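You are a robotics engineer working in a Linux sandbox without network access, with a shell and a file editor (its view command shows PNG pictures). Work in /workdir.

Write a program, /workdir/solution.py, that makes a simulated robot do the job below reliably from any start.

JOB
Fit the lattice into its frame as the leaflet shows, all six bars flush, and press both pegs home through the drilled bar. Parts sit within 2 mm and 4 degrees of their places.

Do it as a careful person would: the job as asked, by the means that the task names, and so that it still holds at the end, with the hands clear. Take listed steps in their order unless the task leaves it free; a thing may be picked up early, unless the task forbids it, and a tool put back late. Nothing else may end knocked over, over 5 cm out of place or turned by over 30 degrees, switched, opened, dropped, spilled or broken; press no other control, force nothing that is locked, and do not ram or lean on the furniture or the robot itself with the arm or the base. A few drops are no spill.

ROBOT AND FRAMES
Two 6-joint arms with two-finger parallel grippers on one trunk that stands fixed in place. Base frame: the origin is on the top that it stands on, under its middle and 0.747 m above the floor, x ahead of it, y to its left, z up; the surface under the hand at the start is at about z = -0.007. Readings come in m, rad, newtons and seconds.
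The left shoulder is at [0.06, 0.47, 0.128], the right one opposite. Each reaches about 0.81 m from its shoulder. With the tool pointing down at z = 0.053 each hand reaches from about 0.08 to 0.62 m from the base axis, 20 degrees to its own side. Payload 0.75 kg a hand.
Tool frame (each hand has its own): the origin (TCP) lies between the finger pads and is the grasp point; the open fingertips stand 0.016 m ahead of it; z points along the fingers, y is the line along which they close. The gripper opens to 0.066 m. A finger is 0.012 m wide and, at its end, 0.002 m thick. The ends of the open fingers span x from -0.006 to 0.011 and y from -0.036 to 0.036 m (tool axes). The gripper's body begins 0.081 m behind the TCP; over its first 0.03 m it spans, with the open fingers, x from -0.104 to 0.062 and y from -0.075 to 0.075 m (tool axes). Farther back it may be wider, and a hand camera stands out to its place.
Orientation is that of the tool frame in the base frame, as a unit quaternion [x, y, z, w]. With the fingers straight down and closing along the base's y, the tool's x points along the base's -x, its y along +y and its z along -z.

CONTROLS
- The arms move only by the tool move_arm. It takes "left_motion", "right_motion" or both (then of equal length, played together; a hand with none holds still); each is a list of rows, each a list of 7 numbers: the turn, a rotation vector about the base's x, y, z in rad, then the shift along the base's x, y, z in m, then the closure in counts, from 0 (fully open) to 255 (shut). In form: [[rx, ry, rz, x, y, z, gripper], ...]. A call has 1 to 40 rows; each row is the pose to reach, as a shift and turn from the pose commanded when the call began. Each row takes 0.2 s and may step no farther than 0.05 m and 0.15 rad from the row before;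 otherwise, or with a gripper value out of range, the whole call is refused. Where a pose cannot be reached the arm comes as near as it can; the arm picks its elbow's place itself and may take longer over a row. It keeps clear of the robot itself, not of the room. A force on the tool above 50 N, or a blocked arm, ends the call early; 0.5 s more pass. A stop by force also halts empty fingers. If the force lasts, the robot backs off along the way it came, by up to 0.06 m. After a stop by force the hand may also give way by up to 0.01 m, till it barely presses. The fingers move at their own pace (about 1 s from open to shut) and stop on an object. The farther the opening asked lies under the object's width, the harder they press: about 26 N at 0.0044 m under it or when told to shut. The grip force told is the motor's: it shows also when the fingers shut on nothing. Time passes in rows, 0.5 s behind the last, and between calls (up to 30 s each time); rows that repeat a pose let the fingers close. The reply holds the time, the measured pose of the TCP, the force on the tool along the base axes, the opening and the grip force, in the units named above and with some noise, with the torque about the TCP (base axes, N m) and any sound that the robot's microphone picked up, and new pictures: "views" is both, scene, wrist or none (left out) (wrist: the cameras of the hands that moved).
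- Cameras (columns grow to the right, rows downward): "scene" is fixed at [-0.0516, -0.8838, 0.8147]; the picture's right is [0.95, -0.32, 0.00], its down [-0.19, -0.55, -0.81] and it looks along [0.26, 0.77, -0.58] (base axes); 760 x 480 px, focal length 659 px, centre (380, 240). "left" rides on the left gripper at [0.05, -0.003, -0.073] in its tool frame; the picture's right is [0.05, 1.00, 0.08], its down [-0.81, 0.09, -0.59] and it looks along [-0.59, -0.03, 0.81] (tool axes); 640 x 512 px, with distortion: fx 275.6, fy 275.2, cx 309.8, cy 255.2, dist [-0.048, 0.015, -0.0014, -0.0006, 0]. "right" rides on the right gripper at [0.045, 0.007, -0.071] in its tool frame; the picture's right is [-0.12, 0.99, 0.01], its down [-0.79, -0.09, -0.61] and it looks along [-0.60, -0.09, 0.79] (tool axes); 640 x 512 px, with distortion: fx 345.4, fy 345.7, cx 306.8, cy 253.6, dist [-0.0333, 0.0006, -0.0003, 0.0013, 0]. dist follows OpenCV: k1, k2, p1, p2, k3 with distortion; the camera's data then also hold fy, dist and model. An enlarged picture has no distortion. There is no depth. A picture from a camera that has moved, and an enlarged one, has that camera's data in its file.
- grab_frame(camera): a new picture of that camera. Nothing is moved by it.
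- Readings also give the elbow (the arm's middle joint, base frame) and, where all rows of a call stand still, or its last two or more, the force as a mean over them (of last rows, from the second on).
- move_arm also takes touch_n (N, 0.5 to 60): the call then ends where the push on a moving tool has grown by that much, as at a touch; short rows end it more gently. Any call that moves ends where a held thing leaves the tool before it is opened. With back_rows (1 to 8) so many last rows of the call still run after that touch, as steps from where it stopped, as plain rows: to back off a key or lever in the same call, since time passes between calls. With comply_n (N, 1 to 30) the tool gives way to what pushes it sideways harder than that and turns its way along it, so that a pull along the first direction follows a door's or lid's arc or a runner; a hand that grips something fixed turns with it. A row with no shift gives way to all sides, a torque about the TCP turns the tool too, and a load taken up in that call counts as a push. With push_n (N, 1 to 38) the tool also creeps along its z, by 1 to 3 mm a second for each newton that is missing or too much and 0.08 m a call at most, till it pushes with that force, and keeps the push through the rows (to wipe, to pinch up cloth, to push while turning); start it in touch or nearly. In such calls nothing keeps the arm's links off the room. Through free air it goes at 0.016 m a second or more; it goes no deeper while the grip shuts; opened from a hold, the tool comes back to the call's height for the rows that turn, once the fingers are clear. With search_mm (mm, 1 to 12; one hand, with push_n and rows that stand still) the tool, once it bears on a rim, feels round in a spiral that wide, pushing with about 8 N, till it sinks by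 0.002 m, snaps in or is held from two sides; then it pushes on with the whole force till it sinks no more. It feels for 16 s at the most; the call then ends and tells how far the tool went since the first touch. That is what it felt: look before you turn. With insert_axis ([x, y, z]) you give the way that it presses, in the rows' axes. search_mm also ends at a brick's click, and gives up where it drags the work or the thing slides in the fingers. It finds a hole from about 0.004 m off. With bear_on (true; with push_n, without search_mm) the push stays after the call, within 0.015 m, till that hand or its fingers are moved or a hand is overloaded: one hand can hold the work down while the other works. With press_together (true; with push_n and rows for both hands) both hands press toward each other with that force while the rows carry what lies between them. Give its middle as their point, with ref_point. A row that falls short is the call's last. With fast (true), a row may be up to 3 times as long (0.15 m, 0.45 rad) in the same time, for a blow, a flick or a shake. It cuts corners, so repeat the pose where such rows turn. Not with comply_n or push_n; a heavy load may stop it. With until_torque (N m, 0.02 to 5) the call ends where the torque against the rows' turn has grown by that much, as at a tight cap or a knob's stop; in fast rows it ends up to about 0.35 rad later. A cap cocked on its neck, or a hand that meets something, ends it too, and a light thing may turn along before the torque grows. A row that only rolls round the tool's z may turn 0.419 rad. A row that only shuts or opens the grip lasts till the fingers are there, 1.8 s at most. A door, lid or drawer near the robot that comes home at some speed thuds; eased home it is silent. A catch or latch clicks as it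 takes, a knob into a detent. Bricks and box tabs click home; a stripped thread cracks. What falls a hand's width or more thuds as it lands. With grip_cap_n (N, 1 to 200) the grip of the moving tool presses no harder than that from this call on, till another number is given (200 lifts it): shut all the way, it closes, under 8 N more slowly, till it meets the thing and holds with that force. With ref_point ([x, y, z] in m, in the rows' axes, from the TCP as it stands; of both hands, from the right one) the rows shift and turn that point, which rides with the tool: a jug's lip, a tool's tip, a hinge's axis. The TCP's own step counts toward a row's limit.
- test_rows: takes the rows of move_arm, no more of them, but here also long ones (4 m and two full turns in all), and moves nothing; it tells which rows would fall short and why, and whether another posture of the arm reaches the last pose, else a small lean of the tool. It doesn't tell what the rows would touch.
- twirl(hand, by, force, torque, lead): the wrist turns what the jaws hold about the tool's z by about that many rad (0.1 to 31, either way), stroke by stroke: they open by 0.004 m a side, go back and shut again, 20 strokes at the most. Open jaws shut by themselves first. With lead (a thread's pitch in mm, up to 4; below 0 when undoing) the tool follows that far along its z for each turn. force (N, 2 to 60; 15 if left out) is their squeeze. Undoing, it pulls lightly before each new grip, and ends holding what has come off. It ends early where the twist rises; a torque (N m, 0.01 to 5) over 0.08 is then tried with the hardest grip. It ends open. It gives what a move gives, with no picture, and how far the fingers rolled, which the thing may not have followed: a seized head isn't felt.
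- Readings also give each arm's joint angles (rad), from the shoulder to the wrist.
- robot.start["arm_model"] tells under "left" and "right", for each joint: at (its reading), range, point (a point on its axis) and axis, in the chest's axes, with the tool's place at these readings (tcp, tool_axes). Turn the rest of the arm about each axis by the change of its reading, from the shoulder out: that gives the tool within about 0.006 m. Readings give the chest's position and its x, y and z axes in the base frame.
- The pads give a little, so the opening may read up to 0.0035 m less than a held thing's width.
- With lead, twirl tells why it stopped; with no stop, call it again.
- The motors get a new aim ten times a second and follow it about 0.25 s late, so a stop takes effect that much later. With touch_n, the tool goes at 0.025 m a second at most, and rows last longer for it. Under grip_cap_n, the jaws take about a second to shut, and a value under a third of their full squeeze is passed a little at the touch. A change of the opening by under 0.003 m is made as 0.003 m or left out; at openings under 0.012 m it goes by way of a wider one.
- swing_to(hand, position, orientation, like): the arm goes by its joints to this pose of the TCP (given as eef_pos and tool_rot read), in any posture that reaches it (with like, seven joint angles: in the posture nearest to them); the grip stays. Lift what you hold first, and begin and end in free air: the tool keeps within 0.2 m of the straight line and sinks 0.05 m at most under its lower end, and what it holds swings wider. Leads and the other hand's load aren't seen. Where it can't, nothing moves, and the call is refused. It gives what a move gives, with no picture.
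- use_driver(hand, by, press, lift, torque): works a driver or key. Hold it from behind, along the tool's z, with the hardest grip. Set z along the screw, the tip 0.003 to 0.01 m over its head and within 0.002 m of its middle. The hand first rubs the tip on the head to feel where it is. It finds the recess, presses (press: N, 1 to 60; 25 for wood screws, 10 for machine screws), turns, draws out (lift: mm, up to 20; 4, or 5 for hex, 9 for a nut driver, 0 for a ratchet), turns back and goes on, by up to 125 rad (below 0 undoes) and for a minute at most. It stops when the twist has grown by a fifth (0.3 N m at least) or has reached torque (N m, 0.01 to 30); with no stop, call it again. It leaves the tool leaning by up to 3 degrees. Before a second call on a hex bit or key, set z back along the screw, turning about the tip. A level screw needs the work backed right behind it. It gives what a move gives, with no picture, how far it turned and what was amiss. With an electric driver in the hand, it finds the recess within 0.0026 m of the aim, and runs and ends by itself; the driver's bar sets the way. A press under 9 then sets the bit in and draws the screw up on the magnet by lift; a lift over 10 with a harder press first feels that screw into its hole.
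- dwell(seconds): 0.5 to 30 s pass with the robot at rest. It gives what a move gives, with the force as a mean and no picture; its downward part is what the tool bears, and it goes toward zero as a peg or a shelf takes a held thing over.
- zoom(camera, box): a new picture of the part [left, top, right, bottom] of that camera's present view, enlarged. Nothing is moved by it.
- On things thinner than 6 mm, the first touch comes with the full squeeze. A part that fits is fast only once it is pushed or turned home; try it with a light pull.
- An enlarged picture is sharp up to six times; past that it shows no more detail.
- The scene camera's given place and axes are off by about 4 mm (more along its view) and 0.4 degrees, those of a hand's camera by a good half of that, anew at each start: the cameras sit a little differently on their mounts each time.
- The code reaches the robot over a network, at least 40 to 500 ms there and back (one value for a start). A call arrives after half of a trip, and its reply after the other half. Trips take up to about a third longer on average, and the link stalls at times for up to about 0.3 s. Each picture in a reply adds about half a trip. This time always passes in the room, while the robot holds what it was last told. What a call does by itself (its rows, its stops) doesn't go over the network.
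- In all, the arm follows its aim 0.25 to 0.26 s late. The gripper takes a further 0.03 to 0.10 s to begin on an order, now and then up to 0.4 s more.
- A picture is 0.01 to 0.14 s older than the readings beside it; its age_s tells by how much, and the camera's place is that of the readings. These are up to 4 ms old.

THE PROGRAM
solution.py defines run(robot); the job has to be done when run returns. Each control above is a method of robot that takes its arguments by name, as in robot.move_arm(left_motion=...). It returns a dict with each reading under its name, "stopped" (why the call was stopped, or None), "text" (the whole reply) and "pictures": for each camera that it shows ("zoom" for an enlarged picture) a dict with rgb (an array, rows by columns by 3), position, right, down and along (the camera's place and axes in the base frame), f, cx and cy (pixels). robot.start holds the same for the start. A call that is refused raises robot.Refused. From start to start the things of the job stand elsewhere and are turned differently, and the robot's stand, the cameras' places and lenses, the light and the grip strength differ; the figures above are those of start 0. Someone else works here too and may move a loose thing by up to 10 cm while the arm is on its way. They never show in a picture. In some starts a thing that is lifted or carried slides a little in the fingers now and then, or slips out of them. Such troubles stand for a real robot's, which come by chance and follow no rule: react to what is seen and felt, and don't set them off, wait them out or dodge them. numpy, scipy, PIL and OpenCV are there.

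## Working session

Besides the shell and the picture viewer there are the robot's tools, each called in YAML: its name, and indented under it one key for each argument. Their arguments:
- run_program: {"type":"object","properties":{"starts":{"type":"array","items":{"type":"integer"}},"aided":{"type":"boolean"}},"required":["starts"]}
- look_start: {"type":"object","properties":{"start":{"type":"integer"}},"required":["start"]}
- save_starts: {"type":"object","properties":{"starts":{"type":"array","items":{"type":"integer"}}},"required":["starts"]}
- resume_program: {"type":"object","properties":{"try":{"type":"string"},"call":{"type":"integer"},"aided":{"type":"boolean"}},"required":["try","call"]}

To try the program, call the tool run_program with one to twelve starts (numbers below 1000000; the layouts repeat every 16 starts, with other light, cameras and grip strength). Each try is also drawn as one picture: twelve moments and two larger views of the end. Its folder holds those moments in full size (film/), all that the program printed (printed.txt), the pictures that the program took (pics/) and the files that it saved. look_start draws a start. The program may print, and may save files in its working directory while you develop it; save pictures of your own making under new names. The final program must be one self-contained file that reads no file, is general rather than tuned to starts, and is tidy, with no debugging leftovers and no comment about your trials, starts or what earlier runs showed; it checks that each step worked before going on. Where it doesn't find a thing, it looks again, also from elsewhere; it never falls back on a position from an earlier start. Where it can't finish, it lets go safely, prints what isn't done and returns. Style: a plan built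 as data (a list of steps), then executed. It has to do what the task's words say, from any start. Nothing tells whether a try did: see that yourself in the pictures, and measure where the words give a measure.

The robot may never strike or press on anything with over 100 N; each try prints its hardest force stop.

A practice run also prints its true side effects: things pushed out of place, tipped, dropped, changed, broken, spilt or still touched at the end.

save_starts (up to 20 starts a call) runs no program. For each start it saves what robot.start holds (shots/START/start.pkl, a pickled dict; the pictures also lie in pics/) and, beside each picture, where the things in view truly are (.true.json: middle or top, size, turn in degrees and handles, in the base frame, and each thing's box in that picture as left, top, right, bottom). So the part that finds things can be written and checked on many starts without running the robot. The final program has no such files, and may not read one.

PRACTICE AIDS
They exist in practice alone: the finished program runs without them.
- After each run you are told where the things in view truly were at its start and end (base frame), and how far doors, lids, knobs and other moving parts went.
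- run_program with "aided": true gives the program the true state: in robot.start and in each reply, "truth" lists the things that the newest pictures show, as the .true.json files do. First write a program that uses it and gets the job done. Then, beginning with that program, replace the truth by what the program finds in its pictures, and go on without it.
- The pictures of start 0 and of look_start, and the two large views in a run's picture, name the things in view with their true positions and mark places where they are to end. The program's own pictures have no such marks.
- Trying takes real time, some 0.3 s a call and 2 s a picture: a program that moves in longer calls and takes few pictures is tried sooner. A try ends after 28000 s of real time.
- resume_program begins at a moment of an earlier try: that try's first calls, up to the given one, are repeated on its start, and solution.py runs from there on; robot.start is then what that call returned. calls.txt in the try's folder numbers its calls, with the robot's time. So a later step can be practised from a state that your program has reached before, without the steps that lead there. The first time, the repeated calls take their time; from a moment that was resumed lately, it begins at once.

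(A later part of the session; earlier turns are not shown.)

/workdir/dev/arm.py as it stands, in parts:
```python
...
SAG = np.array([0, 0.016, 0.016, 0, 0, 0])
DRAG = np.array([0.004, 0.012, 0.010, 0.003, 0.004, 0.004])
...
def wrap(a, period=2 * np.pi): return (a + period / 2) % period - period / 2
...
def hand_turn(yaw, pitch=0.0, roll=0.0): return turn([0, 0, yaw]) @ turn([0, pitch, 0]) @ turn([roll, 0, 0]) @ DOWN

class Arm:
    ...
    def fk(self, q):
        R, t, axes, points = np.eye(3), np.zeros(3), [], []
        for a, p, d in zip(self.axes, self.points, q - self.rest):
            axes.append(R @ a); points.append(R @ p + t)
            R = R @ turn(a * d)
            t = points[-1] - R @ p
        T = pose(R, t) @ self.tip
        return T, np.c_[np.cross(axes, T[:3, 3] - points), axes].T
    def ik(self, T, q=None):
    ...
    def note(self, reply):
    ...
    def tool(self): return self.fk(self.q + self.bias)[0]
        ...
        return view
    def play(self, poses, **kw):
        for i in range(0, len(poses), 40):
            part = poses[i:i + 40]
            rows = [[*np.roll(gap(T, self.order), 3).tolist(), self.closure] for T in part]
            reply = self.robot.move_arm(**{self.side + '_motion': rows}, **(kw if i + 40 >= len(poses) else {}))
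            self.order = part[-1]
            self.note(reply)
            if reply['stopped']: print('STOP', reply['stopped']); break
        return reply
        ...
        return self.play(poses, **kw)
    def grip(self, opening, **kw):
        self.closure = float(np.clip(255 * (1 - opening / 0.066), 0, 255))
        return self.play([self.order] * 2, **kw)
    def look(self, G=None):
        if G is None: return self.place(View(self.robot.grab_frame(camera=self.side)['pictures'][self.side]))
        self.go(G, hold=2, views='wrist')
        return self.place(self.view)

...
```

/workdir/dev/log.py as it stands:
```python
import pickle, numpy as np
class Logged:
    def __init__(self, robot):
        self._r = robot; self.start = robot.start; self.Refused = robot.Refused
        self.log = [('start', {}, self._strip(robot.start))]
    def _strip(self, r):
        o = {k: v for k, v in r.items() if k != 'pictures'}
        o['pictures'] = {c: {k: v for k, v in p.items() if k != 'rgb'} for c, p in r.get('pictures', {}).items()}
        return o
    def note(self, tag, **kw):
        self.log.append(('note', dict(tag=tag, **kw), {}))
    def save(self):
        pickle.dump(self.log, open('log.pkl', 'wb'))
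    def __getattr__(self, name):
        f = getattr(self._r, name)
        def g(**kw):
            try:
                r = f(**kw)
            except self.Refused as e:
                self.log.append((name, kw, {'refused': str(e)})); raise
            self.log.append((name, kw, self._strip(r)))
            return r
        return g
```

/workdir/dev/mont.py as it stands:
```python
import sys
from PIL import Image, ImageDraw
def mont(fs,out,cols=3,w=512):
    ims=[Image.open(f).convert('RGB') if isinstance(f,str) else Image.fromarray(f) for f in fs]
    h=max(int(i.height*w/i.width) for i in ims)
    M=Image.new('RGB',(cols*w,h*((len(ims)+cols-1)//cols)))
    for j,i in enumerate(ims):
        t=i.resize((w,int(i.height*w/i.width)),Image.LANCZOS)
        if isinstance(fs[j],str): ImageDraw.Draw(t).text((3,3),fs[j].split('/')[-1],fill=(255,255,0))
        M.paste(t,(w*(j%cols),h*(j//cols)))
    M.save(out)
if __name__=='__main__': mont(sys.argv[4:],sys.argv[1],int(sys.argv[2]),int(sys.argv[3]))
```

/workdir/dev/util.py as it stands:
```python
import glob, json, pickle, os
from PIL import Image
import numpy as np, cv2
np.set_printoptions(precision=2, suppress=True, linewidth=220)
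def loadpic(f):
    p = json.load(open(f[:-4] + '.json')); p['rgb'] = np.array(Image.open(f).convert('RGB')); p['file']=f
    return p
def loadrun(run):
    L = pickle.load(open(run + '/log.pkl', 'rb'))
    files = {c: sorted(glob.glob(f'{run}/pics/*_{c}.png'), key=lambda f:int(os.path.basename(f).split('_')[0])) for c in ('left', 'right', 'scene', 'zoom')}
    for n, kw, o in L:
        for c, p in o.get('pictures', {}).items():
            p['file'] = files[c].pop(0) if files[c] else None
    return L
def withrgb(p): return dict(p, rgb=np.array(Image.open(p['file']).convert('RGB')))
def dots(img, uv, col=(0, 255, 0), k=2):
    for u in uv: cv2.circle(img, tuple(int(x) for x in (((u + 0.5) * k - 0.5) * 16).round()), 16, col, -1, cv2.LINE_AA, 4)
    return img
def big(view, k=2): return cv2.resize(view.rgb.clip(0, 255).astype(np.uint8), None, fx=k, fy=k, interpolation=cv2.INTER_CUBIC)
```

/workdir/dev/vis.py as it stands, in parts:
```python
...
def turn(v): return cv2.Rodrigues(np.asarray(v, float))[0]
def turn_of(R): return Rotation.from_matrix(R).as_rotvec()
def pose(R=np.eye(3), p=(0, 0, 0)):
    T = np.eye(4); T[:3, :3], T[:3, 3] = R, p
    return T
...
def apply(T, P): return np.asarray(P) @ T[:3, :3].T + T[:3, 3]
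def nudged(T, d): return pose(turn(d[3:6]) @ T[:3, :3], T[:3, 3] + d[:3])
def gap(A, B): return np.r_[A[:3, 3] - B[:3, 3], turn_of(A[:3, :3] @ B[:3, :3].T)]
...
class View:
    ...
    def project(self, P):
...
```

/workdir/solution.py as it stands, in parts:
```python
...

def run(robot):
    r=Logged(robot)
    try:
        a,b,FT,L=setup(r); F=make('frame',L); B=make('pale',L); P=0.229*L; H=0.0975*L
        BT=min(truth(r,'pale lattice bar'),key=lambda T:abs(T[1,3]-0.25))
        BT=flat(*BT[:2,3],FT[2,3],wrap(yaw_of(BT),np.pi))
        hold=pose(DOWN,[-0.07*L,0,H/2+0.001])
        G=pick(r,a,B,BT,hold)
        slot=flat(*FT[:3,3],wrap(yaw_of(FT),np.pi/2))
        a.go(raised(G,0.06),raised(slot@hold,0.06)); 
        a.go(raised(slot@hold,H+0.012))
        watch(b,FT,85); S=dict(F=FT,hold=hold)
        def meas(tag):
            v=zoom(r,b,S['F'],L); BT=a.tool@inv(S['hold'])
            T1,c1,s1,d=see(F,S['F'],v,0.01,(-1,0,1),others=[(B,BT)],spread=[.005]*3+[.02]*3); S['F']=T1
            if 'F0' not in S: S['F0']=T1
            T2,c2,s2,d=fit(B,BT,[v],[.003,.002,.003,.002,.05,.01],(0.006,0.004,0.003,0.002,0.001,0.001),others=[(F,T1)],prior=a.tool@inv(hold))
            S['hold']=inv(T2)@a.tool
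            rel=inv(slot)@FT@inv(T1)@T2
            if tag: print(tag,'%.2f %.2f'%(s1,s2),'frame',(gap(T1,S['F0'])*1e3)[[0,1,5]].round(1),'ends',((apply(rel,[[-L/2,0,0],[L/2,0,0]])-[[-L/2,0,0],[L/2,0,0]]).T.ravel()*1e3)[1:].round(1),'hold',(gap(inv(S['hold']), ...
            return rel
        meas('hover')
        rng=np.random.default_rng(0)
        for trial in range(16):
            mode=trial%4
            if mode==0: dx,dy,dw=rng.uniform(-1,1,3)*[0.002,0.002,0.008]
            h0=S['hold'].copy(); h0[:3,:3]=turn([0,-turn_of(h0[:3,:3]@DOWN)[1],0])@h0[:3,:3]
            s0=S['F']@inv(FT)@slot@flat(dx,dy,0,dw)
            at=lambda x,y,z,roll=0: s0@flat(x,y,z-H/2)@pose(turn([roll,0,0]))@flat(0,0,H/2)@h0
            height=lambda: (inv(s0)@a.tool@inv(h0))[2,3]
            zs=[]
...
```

```bash
cd /workdir && tail -n +5 runs/008_start7/printed.txt | head -22
```

```text
hover 0.96 0.75 frame [0. 0. 0.] ends [ 4.7 -1.4  0.6 35.7 37.1] hold [-2.7 -0.2  0.9 -1.1 -7.   0.4] F [-0.8 -1.6  2.8]
m0 [ 0.5 -0.9 -7.3] [20.1 11.8  3.3 -0.6 -0.4]
    0.87 0.73 frame [ 1.2 -3.  -5.4] ends [ 0.1 -0.2 -0.5 -0.3 -0.1] hold [-2.2 -0.5  0.9 -0.3  2.1 -2. ] F [ 0.2  1.1 13.5]
m1 [ 0.5 -0.9 -7.3] [19.2 12.3  4.4 -0. ]
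    0.88 0.72 frame [ 2.5 -4.5 -1.9] ends [-0.1 -0.1 -0.5 -0.2 -0. ] hold [-2.  -0.6  0.5 -0.4  1.  -2.7] F [-5.7 10.   0.9]
m2 [ 0.5 -0.9 -7.3] [20.8 15.   6.6  0.5]
    0.88 0.72 frame [ 0.  -7.5 -9. ] ends [-0.1  0.5 -0.1  0.7  0.1] hold [-2.2 -0.4  1.6 -0.3  3.1 -0.2] F [  5.3 -11.3  -2.1]
m3 [ 0.5 -0.9 -7.3] [19.6 11.5  0.5]
    0.88 0.70 frame [  0.3  -7.  -11.9] ends [-0.3  0.4  0.1 -0.2  1. ] hold [-2.3 -0.6  1.5 -0.5 -5.4 -0.6] F [  5.3 -11.8  -3.6]
m0 [-1.9  1.3  6.6] [19.9 12.5  8.9  7.8  7.8]
    0.86 0.89 frame [ -0.3  -6.2 -10.1] ends [-2.   0.2  0.1 12.8 -0. ] hold [-2.1 -0.4  2.7 -1.1 51.7  4.6] F [ 2.1 -2.8 14.8]
m1 [-1.9  1.3  6.6] [20.6 15.2  8.5  7.7  7.6  7.7  7.7  7.7]
    0.86 0.79 frame [ 0.5 -5.1 -1.3] ends [-4.   0.8 -0.5 12.7 -0. ] hold [-1.9 -0.1  2.7 -1.  55.1  0.6] F [-5.4  7.5  4.2]
m2 [-1.9  1.3  6.6] [20.9 13.1  6.5 -0.5]
    0.87 0.70 frame [-3.2 -6.7  3. ] ends [-0.   0.4 -0.1 -0.3  0. ] hold [-2.2 -0.6  1.1 -0.4  2.  -1.1] F [  6.6 -10.9  -1.8]
m3 [-1.9  1.3  6.6] [17.5  8.8  7.6  7.5  7.5  7.4  7.2  7.1]
    0.85 0.70 frame [ -1.1 -11.9  12. ] ends [-2.3 -0.  -0.7 13.   0. ] hold [-2.1 -1.   1.7 -0.9 55.4  0.2] F [-6.1 11.3  8.2]
m0 [0.4 0.9 0.7] [19.3 11.5  6.3  0.6 -0.3]
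    0.90 0.71 frame [ -1.2 -13.2  14.4] ends [-0.  -0.2 -0.5 -0.3 -0.1] hold [-2.2 -0.8  0.8 -0.3  4.5  1. ] F [-0.3  0.4 12. ]
m1 [0.4 0.9 0.7] [21.5 17.2 10.8  6.3  0. ]
    0.90 0.70 frame [  1.  -12.9  14.3] ends [ 0.   0.2  0.1 -0.2  0.1] hold [-2.3 -0.7  0.4 -0.4  3.6  0.8] F [  6.2 -11.7  -1.3]
m2 [0.4 0.9 0.7] [20.3 14.8 11.9  6.7  2.3  0.2]
```

```bash
cd /workdir && cat > dev/an9.py <<'E'
exec(open('dev/vis.py').read()+open('dev/arm.py').read())
from util import *; from mont import mont
class R: pass
ims=[]
for s,cam,h in ((0,'scene','left'),(1,'scene','right'),(3,'scene','right'),(7,'scene','right'),(9,'scene','left'),(10,'scene','right')):
    r=R(); r.start=pickle.load(open(f'shots/{s}/start.pkl','rb')); a=Arm(r,h); v=View(r.start['pictures'][cam])
    im=big(v,5); im=(255*(im/255.)**0.6).astype(np.uint8)
    box=[(x,y,-0.081) for x in np.linspace(-.104,.062,12) for y in (-.075,.075)]+[(x,y,-0.081) for y in np.linspace(-.075,.075,12) for x in (-.104,.062)]+[(0,0,z) for z in np.linspace(-0.2,0.016,12)]
    dots(im,v.project(apply(a.tool,box)),k=5)
    c=(v.project(apply(a.tool,[0,0,-0.1]))*5).astype(int); w=int(5*0.17*v.focal[0]/np.linalg.norm(v.pose[:3,3]-a.tool[:3,3]))
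    im=np.pad(im,((w,w),(w,w),(0,0))); ims.append(im[max(c[1],0):c[1]+2*w,max(c[0],0):c[0]+2*w])
mont(ims,'v/a.png',3,520)
E
python3 dev/an9.py; ls runs/008_start7/film
```

```text
00_0s.png
01_23s.png
02_46s.png
03_75s.png
04_100s.png
05_134s.png
06_182s.png
07_231s.png
08_295s.png
09_381s.png
10_472s.png
11_578s.png
```

View /workdir/v/a.png

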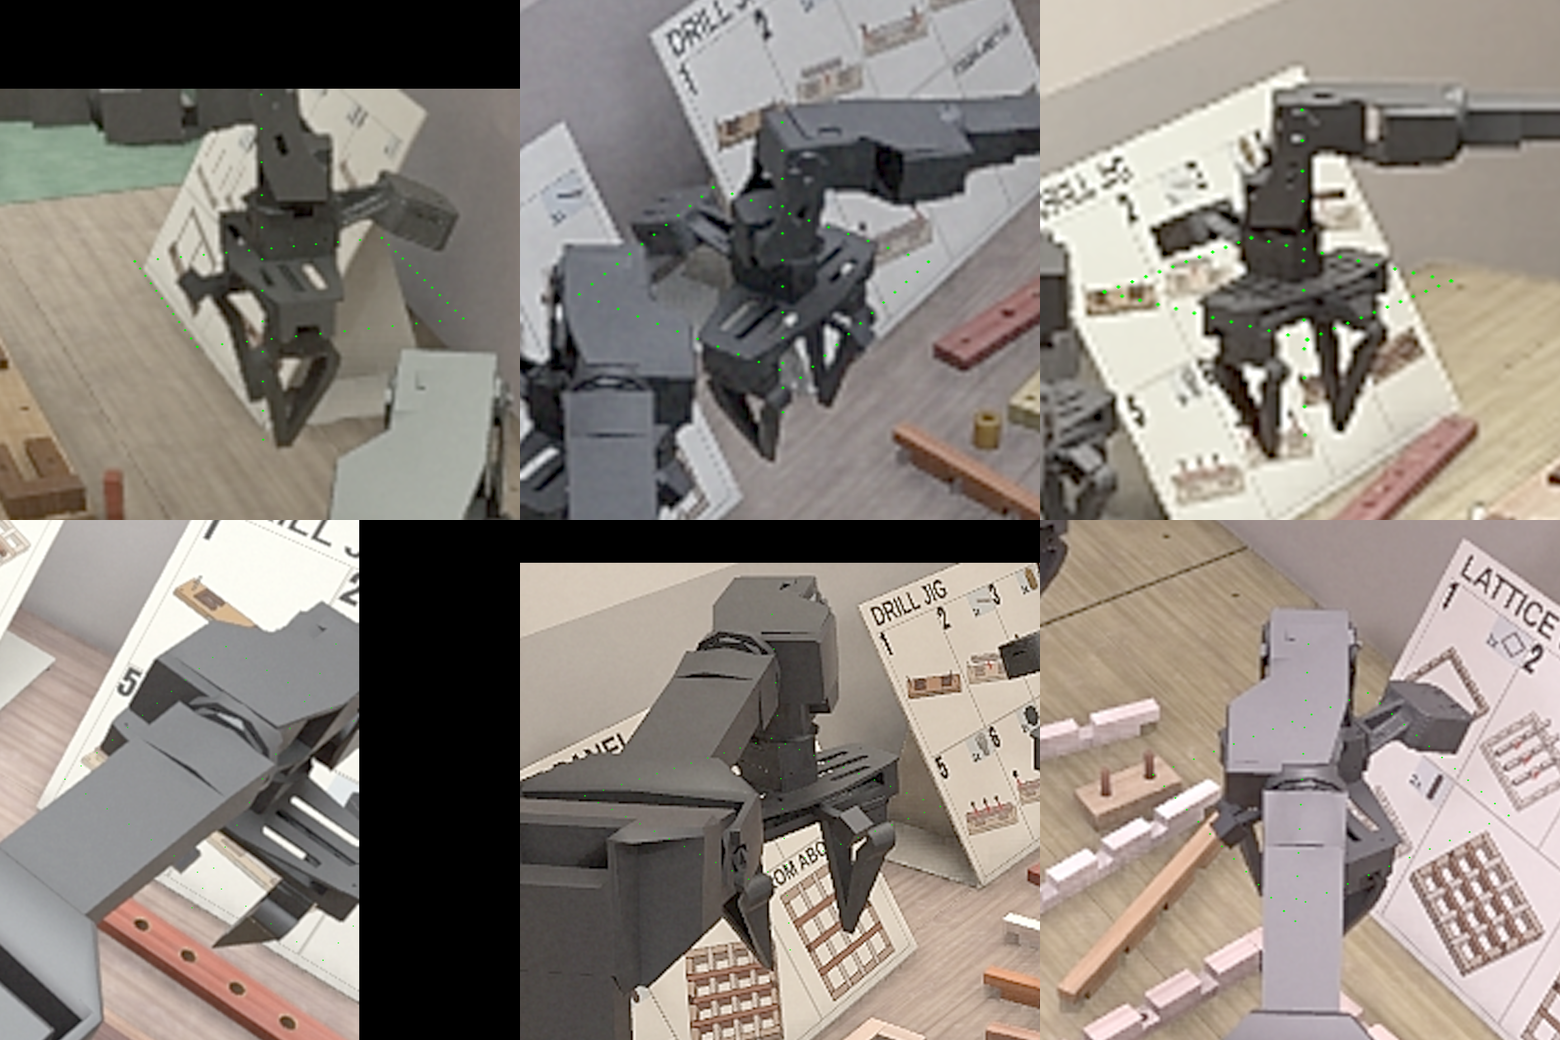

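```bash
cd /workdir && cat > dev/lay.py <<'E'
import json,glob,numpy as np,os
def layout(k):
    out=[]
    for s in range(k,200,16):
        for f in glob.glob(f'/workdir/shots/{s}/pics/*.true.json'):
            for t in json.load(open(f))['things']:
                if not any(o['name']==t['name'] and np.hypot(*np.subtract(o['centre'][:2],t['centre'][:2]))<0.004 for o in out): out.append(t)
    return out
if __name__=='__main__':
    for k in range(16):
        T=layout(k); f=lambda t:'(%.2f %.2f %d)'%(*t['centre'][:2],(t['yaw']+90)%180-90)
        g=lambda n:[t for t in T if n in t['name']]
        print(k,'F',f(g('lattice frame')[0]),g('lattice frame')[0]['size'][0],' '.join(t['name'][0].upper()+f(t) for t in sorted(g('lattice bar'),key=lambda t:-t['centre'][1])),'pegs',f(g('peg block')[0]),'leaf',f(g('lattice leaflet')[0]),g('lattice leaflet')[0]['size'])
    import collections
    d=collections.defaultdict(list)
    for k in range(16):
        for t in layout(k): d[t['name']].append(t['centre']+t['size'])
    for n,v in d.items(): v=np.array(v); print(n,len(v),v.min(0)[:2],v.max(0)[:2],np.median(v[:,3:],0))
E
python3 dev/lay.py
```

```text
0 F (0.30 0.06 89) 0.226 B(0.28 0.52 -24) B(0.31 0.32 4) P(0.20 0.24 23) P(0.27 -0.10 -1) P(0.26 -0.15 -5) D(0.19 -0.22 2) pegs (0.21 0.37 -14) leaf (0.54 0.03 -87) [0.418, 0.192, 0.264]
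1 F (0.25 0.00 85) 0.244 D(0.44 0.41 9) P(0.28 0.24 10) P(0.29 0.16 1) B(0.23 -0.19 7) P(0.21 -0.25 9) B(0.29 -0.32 -11) pegs (0.40 0.34 13) leaf (0.57 -0.01 89) [0.435, 0.199, 0.275]
2 F (0.25 0.01 -72) 0.239 B(0.07 0.27 4) B(0.20 0.23 22) P(0.22 0.18 18) D(0.30 -0.13 14) P(0.31 -0.18 9) P(0.41 -0.25 5) pegs (0.23 0.36 6) leaf (0.55 0.05 -77) [0.443, 0.203, 0.28]
3 F (0.32 -0.01 -77) 0.249 D(0.15 0.24 6) P(0.30 0.22 16) B(0.29 0.16 18) P(0.28 -0.19 14) B(0.46 -0.20 10) P(0.42 -0.25 13) pegs (0.32 0.33 22) leaf (0.58 0.11 -79) [0.438, 0.201, 0.277]
4 F (0.21 0.01 -82) 0.231 B(0.34 0.33 10) D(0.23 0.23 10) P(0.20 0.19 7) P(0.28 -0.14 8) B(0.31 -0.20 16) P(0.34 -0.28 25) pegs (0.12 0.31 2) leaf (0.49 0.09 -80) [0.411, 0.189, 0.26]
5 F (0.33 -0.03 -16) 0.235 P(0.33 0.36 16) P(0.33 0.18 -6) B(0.36 0.14 -5) B(0.34 -0.24 -13) D(0.27 -0.29 1) P(0.32 -0.36 -3) pegs (0.30 0.27 10) leaf (0.61 -0.02 83) [0.391, 0.179, 0.247]Traceback (most recent call last):
  File "/workdir/dev/lay.py", line 13, in <module>
    print(k,'F',f(g('lattice frame')[0]),g('lattice frame')[0]['size'][0],' '.join(t['name'][0].upper()+f(t) for t in sorted(g('lattice bar'),key=lambda t:-t['centre'][1])),'pegs',f(g('peg block')[0]),'leaf',f(g('lattice leaflet')[0]),g('lattice leaflet')[0]['size'])
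                                                                                                                                                                                                                  ~~~~~~~~~~~~~~~~~~~~^^^
IndexError: list index out of range
```

```bash
cd /workdir && sed -i "s/'leaf',f(g('lattice leaflet')\[0\]),g('lattice leaflet')\[0\]\['size'\]/'leaf',[f(t) for t in g('leaflet')]/" dev/lay.py && python3 dev/lay.py
```

```text
0 F (0.30 0.06 89) 0.226 B(0.28 0.52 -24) B(0.31 0.32 4) P(0.20 0.24 23) P(0.27 -0.10 -1) P(0.26 -0.15 -5) D(0.19 -0.22 2) pegs (0.21 0.37 -14) leaf ['(0.54 0.03 -87)', '(0.57 -0.53 -90)']
1 F (0.25 0.00 85) 0.244 D(0.44 0.41 9) P(0.28 0.24 10) P(0.29 0.16 1) B(0.23 -0.19 7) P(0.21 -0.25 9) B(0.29 -0.32 -11) pegs (0.40 0.34 13) leaf ['(0.57 -0.01 89)']
2 F (0.25 0.01 -72) 0.239 B(0.07 0.27 4) B(0.20 0.23 22) P(0.22 0.18 18) D(0.30 -0.13 14) P(0.31 -0.18 9) P(0.41 -0.25 5) pegs (0.23 0.36 6) leaf ['(0.55 0.05 -77)', '(0.68 -0.49 -76)']
3 F (0.32 -0.01 -77) 0.249 D(0.15 0.24 6) P(0.30 0.22 16) B(0.29 0.16 18) P(0.28 -0.19 14) B(0.46 -0.20 10) P(0.42 -0.25 13) pegs (0.32 0.33 22) leaf ['(0.58 0.11 -79)']
4 F (0.21 0.01 -82) 0.231 B(0.34 0.33 10) D(0.23 0.23 10) P(0.20 0.19 7) P(0.28 -0.14 8) B(0.31 -0.20 16) P(0.34 -0.28 25) pegs (0.12 0.31 2) leaf ['(0.49 0.09 -80)']
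5 F (0.33 -0.03 -16) 0.235 P(0.33 0.36 16) P(0.33 0.18 -6) B(0.36 0.14 -5) B(0.34 -0.24 -13) D(0.27 -0.29 1) P(0.32 -0.36 -3) pegs (0.30 0.27 10) leaf ['(0.61 -0.02 83)']
6 F (0.23 0.17 4) 0.219 P(0.26 0.59 20) B(0.35 0.38 4) P(0.32 0.31 4) P(0.28 -0.05 -4) B(0.32 -0.12 8) D(0.29 -0.18 0) pegs (0.32 0.47 4) leaf ['(0.66 -0.40 -82)']
7 F (0.32 0.04 -82) 0.248 P(0.36 0.41 22) P(0.30 0.26 6) B(0.30 0.22 3) B(0.32 -0.12 5) D(0.35 -0.18 -3) P(0.29 -0.22 4) pegs (0.17 0.34 -4) leaf ['(0.67 -0.51 -83)', '(0.59 -0.00 -86)']
8 F (0.30 -0.11 73) 0.241 P(0.26 0.25 -31) D(0.41 0.11 -5) P(0.33 0.06 -3) B(0.30 -0.30 -13) B(0.25 -0.33 -9) P(0.35 -0.44 -17) pegs (0.47 0.22 -12) leaf ['(0.58 -0.21 83)']
9 F (0.30 0.06 -76) 0.23 P(0.25 0.31 7) D(0.33 0.27 17) P(0.28 0.20 10) B(0.26 -0.13 22) B(0.32 -0.19 18) P(0.37 -0.27 14) pegs (0.35 0.44 26) leaf ['(0.55 0.07 -74)']
10 F (0.32 -0.02 -82) 0.253 P(0.37 0.43 -9) P(0.36 0.27 10) B(0.37 0.20 28) D(0.39 -0.20 -9) B(0.29 -0.26 3) P(0.32 -0.31 2) pegs (0.42 0.33 1) leaf ['(0.62 0.00 -87)']
11 F (0.26 0.03 -74) 0.242 B(0.29 0.35 17) D(0.19 0.25 11) P(0.26 0.20 13) B(0.20 -0.15 12) P(0.28 -0.21 8) P(0.39 -0.24 3) pegs (0.09 0.30 -13) leaf ['(0.56 0.08 -85)']
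12 F (0.25 0.00 -87) 0.24 P(0.18 0.27 7) D(0.26 0.23 16) B(0.28 0.15 -2) P(0.33 -0.19 7) B(0.35 -0.23 13) P(0.51 -0.28 16) pegs (0.25 0.35 -19) leaf ['(0.56 0.05 -81)']
13 F (0.34 -0.08 82) 0.238 P(0.37 0.17 -2) P(0.35 0.13 -2) B(0.34 0.08 -5) P(0.38 -0.26 -2) B(0.23 -0.31 3) D(0.28 -0.39 -13) pegs (0.32 0.24 -33) leaf ['(0.63 -0.14 84)']
14 F (0.20 0.00 6) 0.247 B(0.28 0.30 12) P(0.33 0.24 11) P(0.31 0.18 1) D(0.34 -0.15 7) B(0.20 -0.22 14) P(0.29 -0.29 18) pegs (0.29 0.38 -4) leaf ['(0.65 -0.54 -84)', '(0.59 0.04 -85)']
15 F (0.22 0.02 -85) 0.248 P(0.43 0.41 -9) P(0.23 0.23 11) P(0.28 0.18 1) D(0.31 -0.15 -8) B(0.30 -0.23 9) B(0.34 -0.30 -6) pegs (0.37 0.32 40) leaf ['(0.56 0.04 -85)']
lattice frame 16 [ 0.205 -0.107] [0.344 0.168] [0.2405 0.2405 0.0235]
pale lattice bar 48 [ 0.177 -0.444] [0.507 0.59 ] [0.2405 0.015  0.0235]
brown lattice bar 32 [ 0.065 -0.333] [0.46 0.52] [0.2405 0.015  0.0235]
drilled lattice bar 16 [ 0.154 -0.391] [0.441 0.405] [0.2405 0.015  0.0235]
dark peg 29 [0.1   0.227] [0.454 0.47 ] [0.008 0.008 0.035]
peg block 16 [0.093 0.223] [0.474 0.469] [0.0815 0.037  0.02  ]
lattice leaflet 15 [ 0.495 -0.208] [0.633 0.108] [0.418 0.192 0.264]
brass spacer 32 [ 0.194 -0.512] [ 0.445 -0.245] [0.021 0.021 0.022]
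red wedge 4 [0.116 0.597] [0.289 0.737] [0.0205 0.014  0.0555]
guide bar 5 [ 0.412 -0.556] [ 0.507 -0.445] [0.313 0.034 0.016]
drill jig leaflet 5 [ 0.575 -0.542] [ 0.677 -0.402] [0.43  0.197 0.272]
bush block 5 [ 0.293 -0.793] [ 0.455 -0.663] [0.124 0.034 0.021]
short rail blank 4 [ 0.262 -0.595] [ 0.293 -0.393] [0.206 0.015 0.022]
dowel block 1 [0.095 0.67 ] [0.095 0.67 ] [0.12  0.077 0.024]
```

```bash
cd /workdir && python3 - <<'E'
s=open('dev/arm.py').read()
i=s.index("    def play("); j=s.index("    def grip(")
s=s[:i]+'''    def heading(self, T):
        """The hand's yaw, counted so that the wrist stays inside its range."""
        d = T[:3, 3] - 0.2 * T[:3, 2] - self.points[1]
        bearing = np.arctan2(d[1], d[0])
        return bearing + wrap(np.arctan2(-T[0, 1], T[1, 1]) - bearing)
    def line(self, A, B, step):
        a, b = self.heading(A), self.heading(B)
        lean = turn([0, 0, -a]) @ A[:3, :3]
        w = turn_of(turn([0, 0, -b]) @ B[:3, :3] @ lean.T)
        d = B[:3, 3] - A[:3, 3]
        n = int(max(np.linalg.norm(d), np.hypot(b - a, np.linalg.norm(w)) / 3.5) / step) + 1
        return [pose(turn([0, 0, a + (b - a) * s]) @ turn(w * s) @ lean, A[:3, 3] + d * s) for s in np.arange(1, n + 1) / n]
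    def play(self, orders, **kw):
        orders = list(orders)
        while orders:
            rows, last = [], self.order
            while orders and len(rows) < 40 and np.linalg.norm(gap(last, self.order)[3:]) < 2.8:
                d = gap(orders[0], last)
                n = np.ceil(max(np.linalg.norm(d[:3]) / 0.048, np.linalg.norm(d[3:]) / 0.13))
                last = nudged(last, d / n) if n > 1 else orders.pop(0)
                rows.append([*np.roll(gap(last, self.order), 3).tolist(), self.closure])
            reply = self.robot.move_arm(**{self.side + '_motion': rows}, **({} if orders else kw))
            self.order = last
            self.note(reply)
            if reply['stopped']:
                print('STOP', reply['stopped'])
                self.sag = SAG.copy()
                self.order = self.fk(self.q - SAG)[0]
                break
        return reply
    def go(self, *goals, step=0.032, hold=0, learn=True, **kw):
        last = self.q + self.bias
        way = np.clip((self.ik(self.order, self.q) - self.q + self.sag) / DRAG, -1, 1)
        run, orders = np.zeros(6), []
        for A, B in zip((self.tool,) + goals, goals):
            for T in self.line(A, B, step):
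                q = self.ik(T, last)
                way, run = np.clip(way + (q - last) / 0.001, -1, 1), np.clip(run + (q - last) / 0.005, -1, 1)
                aim, last = q - self.bias - self.sag + DRAG * way, q
                orders.append(self.fk(aim)[0])
        reply = self.play(orders + orders[-1:] * hold, **kw)
        if learn and not reply['stopped']:
            lag = self.q - aim
            self.sag = np.where(np.abs(run) > 0.99, lag + DRAG * run, np.clip(self.sag, lag - DRAG, lag + DRAG))
        return reply
'''+s[j:]
open('dev/arm.py','w').write(s)
open('dev/exp6.py','w').write('''
def run(robot):
    r=Logged(robot)
    try:
        a,b=arms=[Arm(r,'left'),Arm(r,'right')]
        FT=[t for t in robot.start['truth'] if t['name']=='lattice frame']
        park=lambda arm: pose(hand_turn(-arm.sign*0.8),[0.25,0.42*arm.sign,0.28])
        for arm in arms: arm.go(park(arm))
        for arm in arms:
            for y,pitch in ((0.62,0),(0.47,0),(0.32,0),(0.17,0),(0.12,15)):
                G=pose(hand_turn(-arm.sign*np.pi/2,np.radians(pitch)),[0.27,y*arm.sign,0.3])
                arm.look(G); r.note('err',e=gap(arm.tool,G),sag=arm.sag)
                FT+=[t for t in arm.reply['truth'] if t['name']=='lattice frame']
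            C=np.array(FT[0]['centre']); sg=arm.sign
            for yaw,pitch,roll,dist in ((130,10,0,0.26),(80,15,-10,0.32),(40,5,10,0.27),(0,20,0,0.3)):
                R=turn([-sg*0.25,0,0])@hand_turn(-sg*np.radians(yaw),np.radians(pitch),np.radians(roll))
                p=C-R@np.array([-0.36,0,0.93])*dist-R@[0.05,0,-0.073]; p[0]=np.clip(p[0],0.18,C[0]+0.04)
                while arm.ik(pose(R,p))[2]<0.7: p[1]+=sg*0.01
                arm.look(pose(R,p)); r.note('err',e=gap(arm.tool,pose(R,p)),sag=arm.sag)
            arm.go(park(arm))
    finally:
        r.save()
''')
E
cat dev/log.py dev/vis.py dev/arm.py dev/exp6.py > solution.py
```

```text
(no output)
```

run_program:
  starts: [0,1,2,3,4,5,6,8]
  aided: true

```text
start 0: the program ran to its end; ended at 60 s after 22 calls; force stops 0; side effects: none; picture: runs/009_start0/film.png
truly, at the start (base frame, m): lattice frame middle [0.301, 0.055, 0.004], turned -91.0 degrees; pale lattice bar middle [0.205, 0.239, 0.004], turned 23.0 degrees; pale lattice bar middle [0.256, -0.146, 0.004], turned 175.0 degrees; pale lattice bar middle [0.269, -0.096, 0.004], turned -1.0 degrees; brown lattice bar middle [0.307, 0.315, 0.004], turned 4.0 degrees; drilled lattice bar middle [0.189, -0.224, 0.004], turned 2.0 degrees; brown lattice bar middle [0.282, 0.52, 0.004], turned -24.0 degrees; dark peg middle [0.195, 0.376, 0.018], turned 122.0 degrees; dark peg middle [0.232, 0.367, 0.018], turned -95.0 degrees; peg block middle [0.213, 0.372, 0.002], turned -14.0 degrees; lattice leaflet middle [0.542, 0.03, 0.124], turned -87.0 degrees; brass spacer middle [0.317, -0.294, 0.005], turned -135.0 degrees; brass spacer middle [0.195, -0.323, 0.005], turned -114.0 degrees; red wedge middle [0.283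, 0.737, 0.022], turned -111.0 degrees
truly, at the end (base frame, m): lattice frame middle [0.301, 0.055, 0.004], turned -91.0 degrees; pale lattice bar middle [0.205, 0.239, 0.004], turned 23.0 degrees; pale lattice bar middle [0.256, -0.146, 0.004], turned 175.0 degrees; pale lattice bar middle [0.269, -0.096, 0.004], turned -1.0 degrees; brown lattice bar middle [0.307, 0.315, 0.004], turned 4.0 degrees; drilled lattice bar middle [0.189, -0.224, 0.004], turned 2.0 degrees; brown lattice bar middle [0.282, 0.52, 0.004], turned -24.0 degrees; dark peg middle [0.195, 0.376, 0.018], turned 122.0 degrees; dark peg middle [0.232, 0.367, 0.018], turned -95.0 degrees; peg block middle [0.213, 0.372, 0.002], turned -14.0 degrees; brass spacer middle [0.195, -0.323, 0.005], turned -114.0 degrees; brass spacer middle [0.317, -0.294, 0.005], turned -135.0 degrees; guide bar middle [0.412, -0.486, 0.0], turned -104.0 degrees; drill jig leaflet middle [0.575, -0.534, 0.124], turned -90.0 degrees; red wedge middle [0.283, 0.737, 0.022], turned -111.0 degrees; dowel block middle [0.084, 0.725, 0.004], turned 56.0 degrees

start 1: the program ran to its end; ended at 53 s after 22 calls; force stops 0; side effects: none; picture: runs/009_start1/film.png
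truly, at the start (base frame, m): lattice frame middle [0.248, 0.004, 0.002], turned -95.0 degrees; pale lattice bar middle [0.29, 0.164, 0.002], turned 1.0 degrees; pale lattice bar middle [0.284, 0.236, 0.002], turned 10.0 degrees; pale lattice bar middle [0.214, -0.246, 0.002], turned -171.0 degrees; brown lattice bar middle [0.234, -0.19, 0.002], turned 7.0 degrees; drilled lattice bar middle [0.441, 0.405, 0.002], turned -171.0 degrees; brown lattice bar middle [0.288, -0.322, 0.002], turned -11.0 degrees; dark peg middle [0.384, 0.331, 0.018], turned 115.0 degrees; dark peg middle [0.424, 0.34, 0.018], turned -25.0 degrees; lattice leaflet middle [0.571, -0.005, 0.128], turned -91.0 degrees; peg block middle [0.404, 0.336, 0.0], turned 13.0 degrees; brass spacer middle [0.356, -0.392, 0.002], turned -143.0 degrees; brass spacer middle [0.239, -0.385, 0.002], turned -35.0 degrees
truly, at the end (base frame, m): lattice frame middle [0.248, 0.004, 0.002], turned -95.0 degrees; pale lattice bar middle [0.29, 0.164, 0.002], turned 1.0 degrees; pale lattice bar middle [0.284, 0.236, 0.002], turned 10.0 degrees; pale lattice bar middle [0.214, -0.246, 0.002], turned -171.0 degrees; brown lattice bar middle [0.234, -0.19, 0.002], turned 7.0 degrees; drilled lattice bar middle [0.441, 0.405, 0.002], turned -171.0 degrees; brown lattice bar middle [0.288, -0.322, 0.002], turned -11.0 degrees; dark peg middle [0.424, 0.34, 0.018], turned -25.0 degrees; brass spacer middle [0.239, -0.385, 0.002], turned -35.0 degrees; brass spacer middle [0.356, -0.392, 0.002], turned -143.0 degrees; peg block middle [0.404, 0.336, 0.0], turned 13.0 degrees; short rail blank middle [0.206, -0.618, 0.002], turned -117.0 degrees; red wedge middle [0.305, 0.661, 0.019], turned -135.0 degrees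; guide bar middle [0.409, -0.618, -0.002], turned -99.0 degrees; dowel block middle [0.091, 0.675, 0.001], turned 25.0 degrees; drill jig leaflet middle [0.599, -0.585, 0.128], turned -89.0 degrees

start 2: the program ran to its end; ended at 53 s after 22 calls; force stops 0; side effects: none; picture: runs/009_start2/film.png
truly, at the start (base frame, m): lattice frame middle [0.251, 0.013, 0.008], turned -72.0 degrees; pale lattice bar middle [0.22, 0.18, 0.008], turned 18.0 degrees; pale lattice bar middle [0.412, -0.248, 0.008], turned -175.0 degrees; pale lattice bar middle [0.31, -0.179, 0.008], turned 9.0 degrees; brown lattice bar middle [0.203, 0.233, 0.008], turned 22.0 degrees; drilled lattice bar middle [0.301, -0.131, 0.008], turned 14.0 degrees; brown lattice bar middle [0.065, 0.272, 0.008], turned -176.0 degrees; dark peg middle [0.206, 0.359, 0.024], turned -152.0 degrees; dark peg middle [0.246, 0.363, 0.024], turned -109.0 degrees; lattice leaflet middle [0.552, 0.051, 0.136], turned -77.0 degrees; peg block middle [0.226, 0.361, 0.006], turned 6.0 degrees; brass spacer middle [0.297, -0.304, 0.007], turned -90.0 degrees; red wedge middle [0.116, 0.617, 0.023], turned -73.0 degrees; brass spacer middle [0.389, -0.32, 0.007], turned -124.0 degrees
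truly, at the end (base frame, m): lattice frame middle [0.251, 0.013, 0.008], turned -72.0 degrees; pale lattice bar middle [0.22, 0.18, 0.008], turned 18.0 degrees; pale lattice bar middle [0.412, -0.248, 0.008], turned -175.0 degrees; pale lattice bar middle [0.31, -0.179, 0.008], turned 9.0 degrees; brown lattice bar middle [0.203, 0.233, 0.008], turned 22.0 degrees; drilled lattice bar middle [0.301, -0.131, 0.008], turned 14.0 degrees; brown lattice bar middle [0.065, 0.272, 0.008], turned -176.0 degrees; dark peg middle [0.206, 0.359, 0.024], turned -152.0 degrees; dark peg middle [0.246, 0.363, 0.024], turned -109.0 degrees; peg block middle [0.226, 0.361, 0.006], turned 6.0 degrees; brass spacer middle [0.297, -0.304, 0.007], turned -90.0 degrees; brass spacer middle [0.389, -0.32, 0.007], turned -124.0 degrees; short rail blank middle [0.263, -0.595, 0.008], turned -95.0 degrees; red wedge middle [0.116, 0.617, 0.023], turned -73.0 degrees; guide bar middle [0.476, -0.517, 0.004], turned -78.0 degrees

start 3: the program ran to its end; ended at 55 s after 22 calls; force stops 0; side effects: none; picture: runs/009_start3/film.png
truly, at the start (base frame, m): lattice frame middle [0.317, -0.006, 0.007], turned -77.0 degrees; pale lattice bar middle [0.28, -0.187, 0.007], turned -166.0 degrees; pale lattice bar middle [0.418, -0.249, 0.007], turned 13.0 degrees; pale lattice bar middle [0.298, 0.222, 0.007], turned -164.0 degrees; brown lattice bar middle [0.291, 0.157, 0.007], turned -162.0 degrees; drilled lattice bar middle [0.154, 0.241, 0.007], turned -174.0 degrees; brown lattice bar middle [0.46, -0.197, 0.007], turned 10.0 degrees; dark peg middle [0.298, 0.322, 0.023], turned 45.0 degrees; dark peg middle [0.337, 0.338, 0.023], turned 135.0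 degrees; brass spacer middle [0.379, -0.327, 0.006], turned -83.0 degrees; brass spacer middle [0.445, -0.322, 0.006], turned -108.0 degrees; peg block middle [0.317, 0.33, 0.005], turned 22.0 degrees; lattice leaflet middle [0.585, 0.108, 0.133], turned -79.0 degrees
truly, at the end (base frame, m): lattice frame middle [0.317, -0.006, 0.007], turned -77.0 degrees; pale lattice bar middle [0.28, -0.187, 0.007], turned -166.0 degrees; pale lattice bar middle [0.418, -0.249, 0.007], turned 13.0 degrees; pale lattice bar middle [0.298, 0.222, 0.007], turned -164.0 degrees; brown lattice bar middle [0.291, 0.157, 0.007], turned -162.0 degrees; drilled lattice bar middle [0.154, 0.241, 0.007], turned -174.0 degrees; brown lattice bar middle [0.46, -0.197, 0.007], turned 10.0 degrees; dark peg middle [0.298, 0.322, 0.023], turned 45.0 degrees; peg block middle [0.317, 0.33, 0.005], turned 22.0 degrees; brass spacer middle [0.379, -0.327, 0.006], turned -83.0 degrees; short rail blank middle [0.283, -0.619, 0.007], turned -88.0 degrees; red wedge middle [0.219, 0.654, 0.022], turned -87.0 degrees; brass spacer middle [0.445, -0.322, 0.006], turned -108.0 degrees; dowel block middle [0.017, 0.62, 0.006], turned 8.0 degrees

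start 4: the program ran to its end; ended at 52 s after 22 calls; force stops 0; side effects: none; picture: runs/009_start4/film.png
truly, at the start (base frame, m): lattice frame middle [0.21, 0.007, 0.003], turned 98.0 degrees; pale lattice bar middle [0.281, -0.143, 0.003], turned -172.0 degrees; pale lattice bar middle [0.339, -0.278, 0.003], turned -155.0 degrees; pale lattice bar middle [0.195, 0.191, 0.003], turned 7.0 degrees; brown lattice bar middle [0.342, 0.328, 0.003], turned -170.0 degrees; drilled lattice bar middle [0.234, 0.231, 0.003], turned -170.0 degrees; brown lattice bar middle [0.311, -0.204, 0.003], turned 16.0 degrees; dark peg middle [0.1, 0.305, 0.018], turned -60.0 degrees; dark peg middle [0.139, 0.307, 0.018], turned -72.0 degrees; lattice leaflet middle [0.495, 0.089, 0.122], turned -80.0 degrees; brass spacer middle [0.373, -0.333, 0.003], turned -86.0 degrees; peg block middle [0.12, 0.306, 0.002], turned 2.0 degrees; brass spacer middle [0.26, -0.388, 0.003], turned -108.0 degrees
truly, at the end (base frame, m): lattice frame middle [0.21, 0.007, 0.003], turned 98.0 degrees; pale lattice bar middle [0.281, -0.143, 0.003], turned -172.0 degrees; pale lattice bar middle [0.339, -0.278, 0.003], turned -155.0 degrees; pale lattice bar middle [0.195, 0.191, 0.003], turned 7.0 degrees; brown lattice bar middle [0.342, 0.328, 0.003], turned -170.0 degrees; drilled lattice bar middle [0.234, 0.231, 0.003], turned -170.0 degrees; brown lattice bar middle [0.311, -0.204, 0.003], turned 16.0 degrees; dark peg middle [0.1, 0.305, 0.018], turned -60.0 degrees; dark peg middle [0.139, 0.307, 0.018], turned -72.0 degrees; brass spacer middle [0.26, -0.388, 0.003], turned -108.0 degrees; short rail blank middle [0.218, -0.564, 0.004], turned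 -105.0 degrees; brass spacer middle [0.373, -0.333, 0.003], turned -86.0 degrees; peg block middle [0.12, 0.306, 0.002], turned 2.0 degrees; red wedge middle [0.153, 0.634, 0.02], turned -104.0 degrees; guide bar middle [0.508, -0.529, 0.0], turned -84.0 degrees

start 5: the program ran to its end; ended at 52 s after 22 calls; force stops 0; side effects: none; picture: runs/009_start5/film.png
truly, at the start (base frame, m): lattice frame middle [0.325, -0.03, 0.009], turned -16.0 degrees; pale lattice bar middle [0.319, -0.359, 0.009], turned 177.0 degrees; pale lattice bar middle [0.33, 0.357, 0.009], turned -164.0 degrees; pale lattice bar middle [0.331, 0.179, 0.009], turned -6.0 degrees; brown lattice bar middle [0.338, -0.237, 0.009], turned -13.0 degrees; drilled lattice bar middle [0.273, -0.286, 0.009], turned 1.0 degrees; brown lattice bar middle [0.359, 0.137, 0.009], turned -5.0 degrees; dark peg middle [0.277, 0.271, 0.025], turned 60.0 degrees; dark peg middle [0.316, 0.277, 0.025], turned -94.0 degrees; peg block middle [0.297, 0.274, 0.008], turned 10.0 degrees; lattice leaflet middle [0.607, -0.022, 0.121], turned -97.0 degrees
truly, at the end (base frame, m): lattice frame middle [0.325, -0.03, 0.009], turned -16.0 degrees; pale lattice bar middle [0.319, -0.359, 0.009], turned 177.0 degrees; pale lattice bar middle [0.33, 0.357, 0.009], turned -164.0 degrees; pale lattice bar middle [0.331, 0.179, 0.009], turned -6.0 degrees; brown lattice bar middle [0.338, -0.237, 0.009], turned -13.0 degrees; drilled lattice bar middle [0.273, -0.286, 0.009], turned 1.0 degrees; brown lattice bar middle [0.359, 0.137, 0.009], turned -5.0 degrees; dark peg middle [0.277, 0.271, 0.025], turned 60.0 degrees; dark peg middle [0.316, 0.277, 0.025], turned -94.0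 degrees; brass spacer middle [0.194, -0.404, 0.008], turned -113.0 degrees; peg block middle [0.297, 0.274, 0.008], turned 10.0 degrees; brass spacer middle [0.36, -0.438, 0.008], turned -51.0 degrees; lattice leaflet middle [0.607, -0.022, 0.121], turned -97.0 degrees; guide bar middle [0.376, -0.667, 0.006], turned -96.0 degrees; drill jig leaflet middle [0.554, -0.681, 0.121], turned -95.0 degrees

start 6: the program ran to its end; ended at 66 s after 22 calls; force stops 0; side effects: none; picture: runs/009_start6/film.png
truly, at the start (base frame, m): lattice frame middle [0.234, 0.168, 0.003], turned -176.0 degrees; pale lattice bar middle [0.319, 0.313, 0.003], turned 4.0 degrees; pale lattice bar middle [0.257, 0.59, 0.003], turned 20.0 degrees; pale lattice bar middle [0.277, -0.05, 0.003], turned 176.0 degrees; brown lattice bar middle [0.321, -0.124, 0.003], turned 8.0 degrees; drilled lattice bar middle [0.287, -0.183, 0.003], turned -180.0 degrees; brown lattice bar middle [0.349, 0.379, 0.003], turned 4.0 degrees; dark peg middle [0.298, 0.467, 0.018], turned 22.0 degrees; dark peg middle [0.335, 0.47, 0.018], turned 69.0 degrees; guide bar middle [0.48, -0.445, 0.001], turned -88.0 degrees; short rail blank middle [0.264, -0.393, 0.003], turned -90.0 degrees; bush block middle [0.408, -0.663, 0.003], turned 7.0 degrees; brass spacer middle [0.345, -0.267, 0.004], turned -131.0 degrees; drill jig leaflet middle [0.659, -0.402, 0.128], turned -82.0 degrees; brass spacer middle [0.41, -0.245, 0.004], turned -46.0 degrees; peg block middle [0.317, 0.469, 0.002], turned 4.0 degrees
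truly, at the end (base frame, m): lattice frame middle [0.234, 0.168, 0.003], turned -176.0 degrees; pale lattice bar middle [0.319, 0.313, 0.003], turned 4.0 degrees; pale lattice bar middle [0.257, 0.59, 0.003], turned 20.0 degrees; pale lattice bar middle [0.277, -0.05, 0.003], turned 176.0 degrees; brown lattice bar middle [0.321, -0.124, 0.003], turned 8.0 degrees; drilled lattice bar middle [0.287, -0.183, 0.003], turned -180.0 degrees; brown lattice bar middle [0.349, 0.379, 0.003], turned 4.0 degrees; dark peg middle [0.298, 0.467, 0.018], turned 22.0 degrees; short rail blank middle [0.264, -0.393, 0.003], turned -90.0 degrees; peg block middle [0.317, 0.469, 0.002], turned 4.0 degrees; brass spacer middle [0.345, -0.267, 0.004], turned -131.0 degrees; brass spacer middle [0.41, -0.245, 0.004], turned -46.0 degrees; guide bar middle [0.48, -0.445, 0.001], turned -88.0 degrees; bush block middle [0.408, -0.663, 0.003], turned 7.0 degrees; red wedge middle [0.18, 0.744, 0.018], turned -75.0 degrees

start 8: the program ran to its end; ended at 64 s after 22 calls; force stops 0; side effects: none; picture: runs/009_start8/film.png
truly, at the start (base frame, m): lattice frame middle [0.299, -0.107, 0.009], turned -107.0 degrees; pale lattice bar middle [0.331, 0.063, 0.009], turned -3.0 degrees; pale lattice bar middle [0.255, 0.251, 0.009], turned 149.0 degrees; pale lattice bar middle [0.354, -0.444, 0.009], turned 163.0 degrees; brown lattice bar middle [0.302, -0.303, 0.009], turned 167.0 degrees; drilled lattice bar middle [0.407, 0.112, 0.009], turned 175.0 degrees; brown lattice bar middle [0.249, -0.333, 0.009], turned -9.0 degrees; lattice leaflet middle [0.584, -0.208, 0.128], turned -97.0 degrees; peg block middle [0.474, 0.223, 0.008], turned -12.0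 degrees; brass spacer middle [0.277, -0.512, 0.009], turned -142.0 degrees; brass spacer middle [0.223, -0.5, 0.009], turned -84.0 degrees
truly, at the end (base frame, m): lattice frame middle [0.299, -0.107, 0.009], turned -107.0 degrees; pale lattice bar middle [0.331, 0.063, 0.009], turned -3.0 degrees; pale lattice bar middle [0.255, 0.251, 0.009], turned 149.0 degrees; pale lattice bar middle [0.354, -0.444, 0.009], turned 163.0 degrees; brown lattice bar middle [0.302, -0.303, 0.009], turned 167.0 degrees; drilled lattice bar middle [0.407, 0.112, 0.009], turned 175.0 degrees; brown lattice bar middle [0.249, -0.333, 0.009], turned -9.0 degrees; dark peg middle [0.494, 0.219, 0.025], turned 176.0 degrees; brass spacer middle [0.223, -0.5, 0.009], turned -84.0 degrees; brass spacer middle [0.277, -0.512, 0.009], turned -142.0 degrees; red wedge middle [0.309, 0.532, 0.026], turned -43.0 degrees; dowel block middle [0.258, 0.6, 0.008], turned 16.0 degrees; short rail blank middle [0.155, -0.643, 0.009], turned -108.0 degrees; peg block middle [0.474, 0.223, 0.008], turned -12.0 degrees; guide bar middle [0.364, -0.725, 0.006], turned -89.0 degrees; lattice leaflet middle [0.584, -0.208, 0.128], turned -97.0 degrees
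```

```bash
cd /workdir && python3 dev/mont.py v/a.png 6 320 $(ls runs/009_start4/pics/*.png | grep -v 000_)
```

```text
(no output)
```

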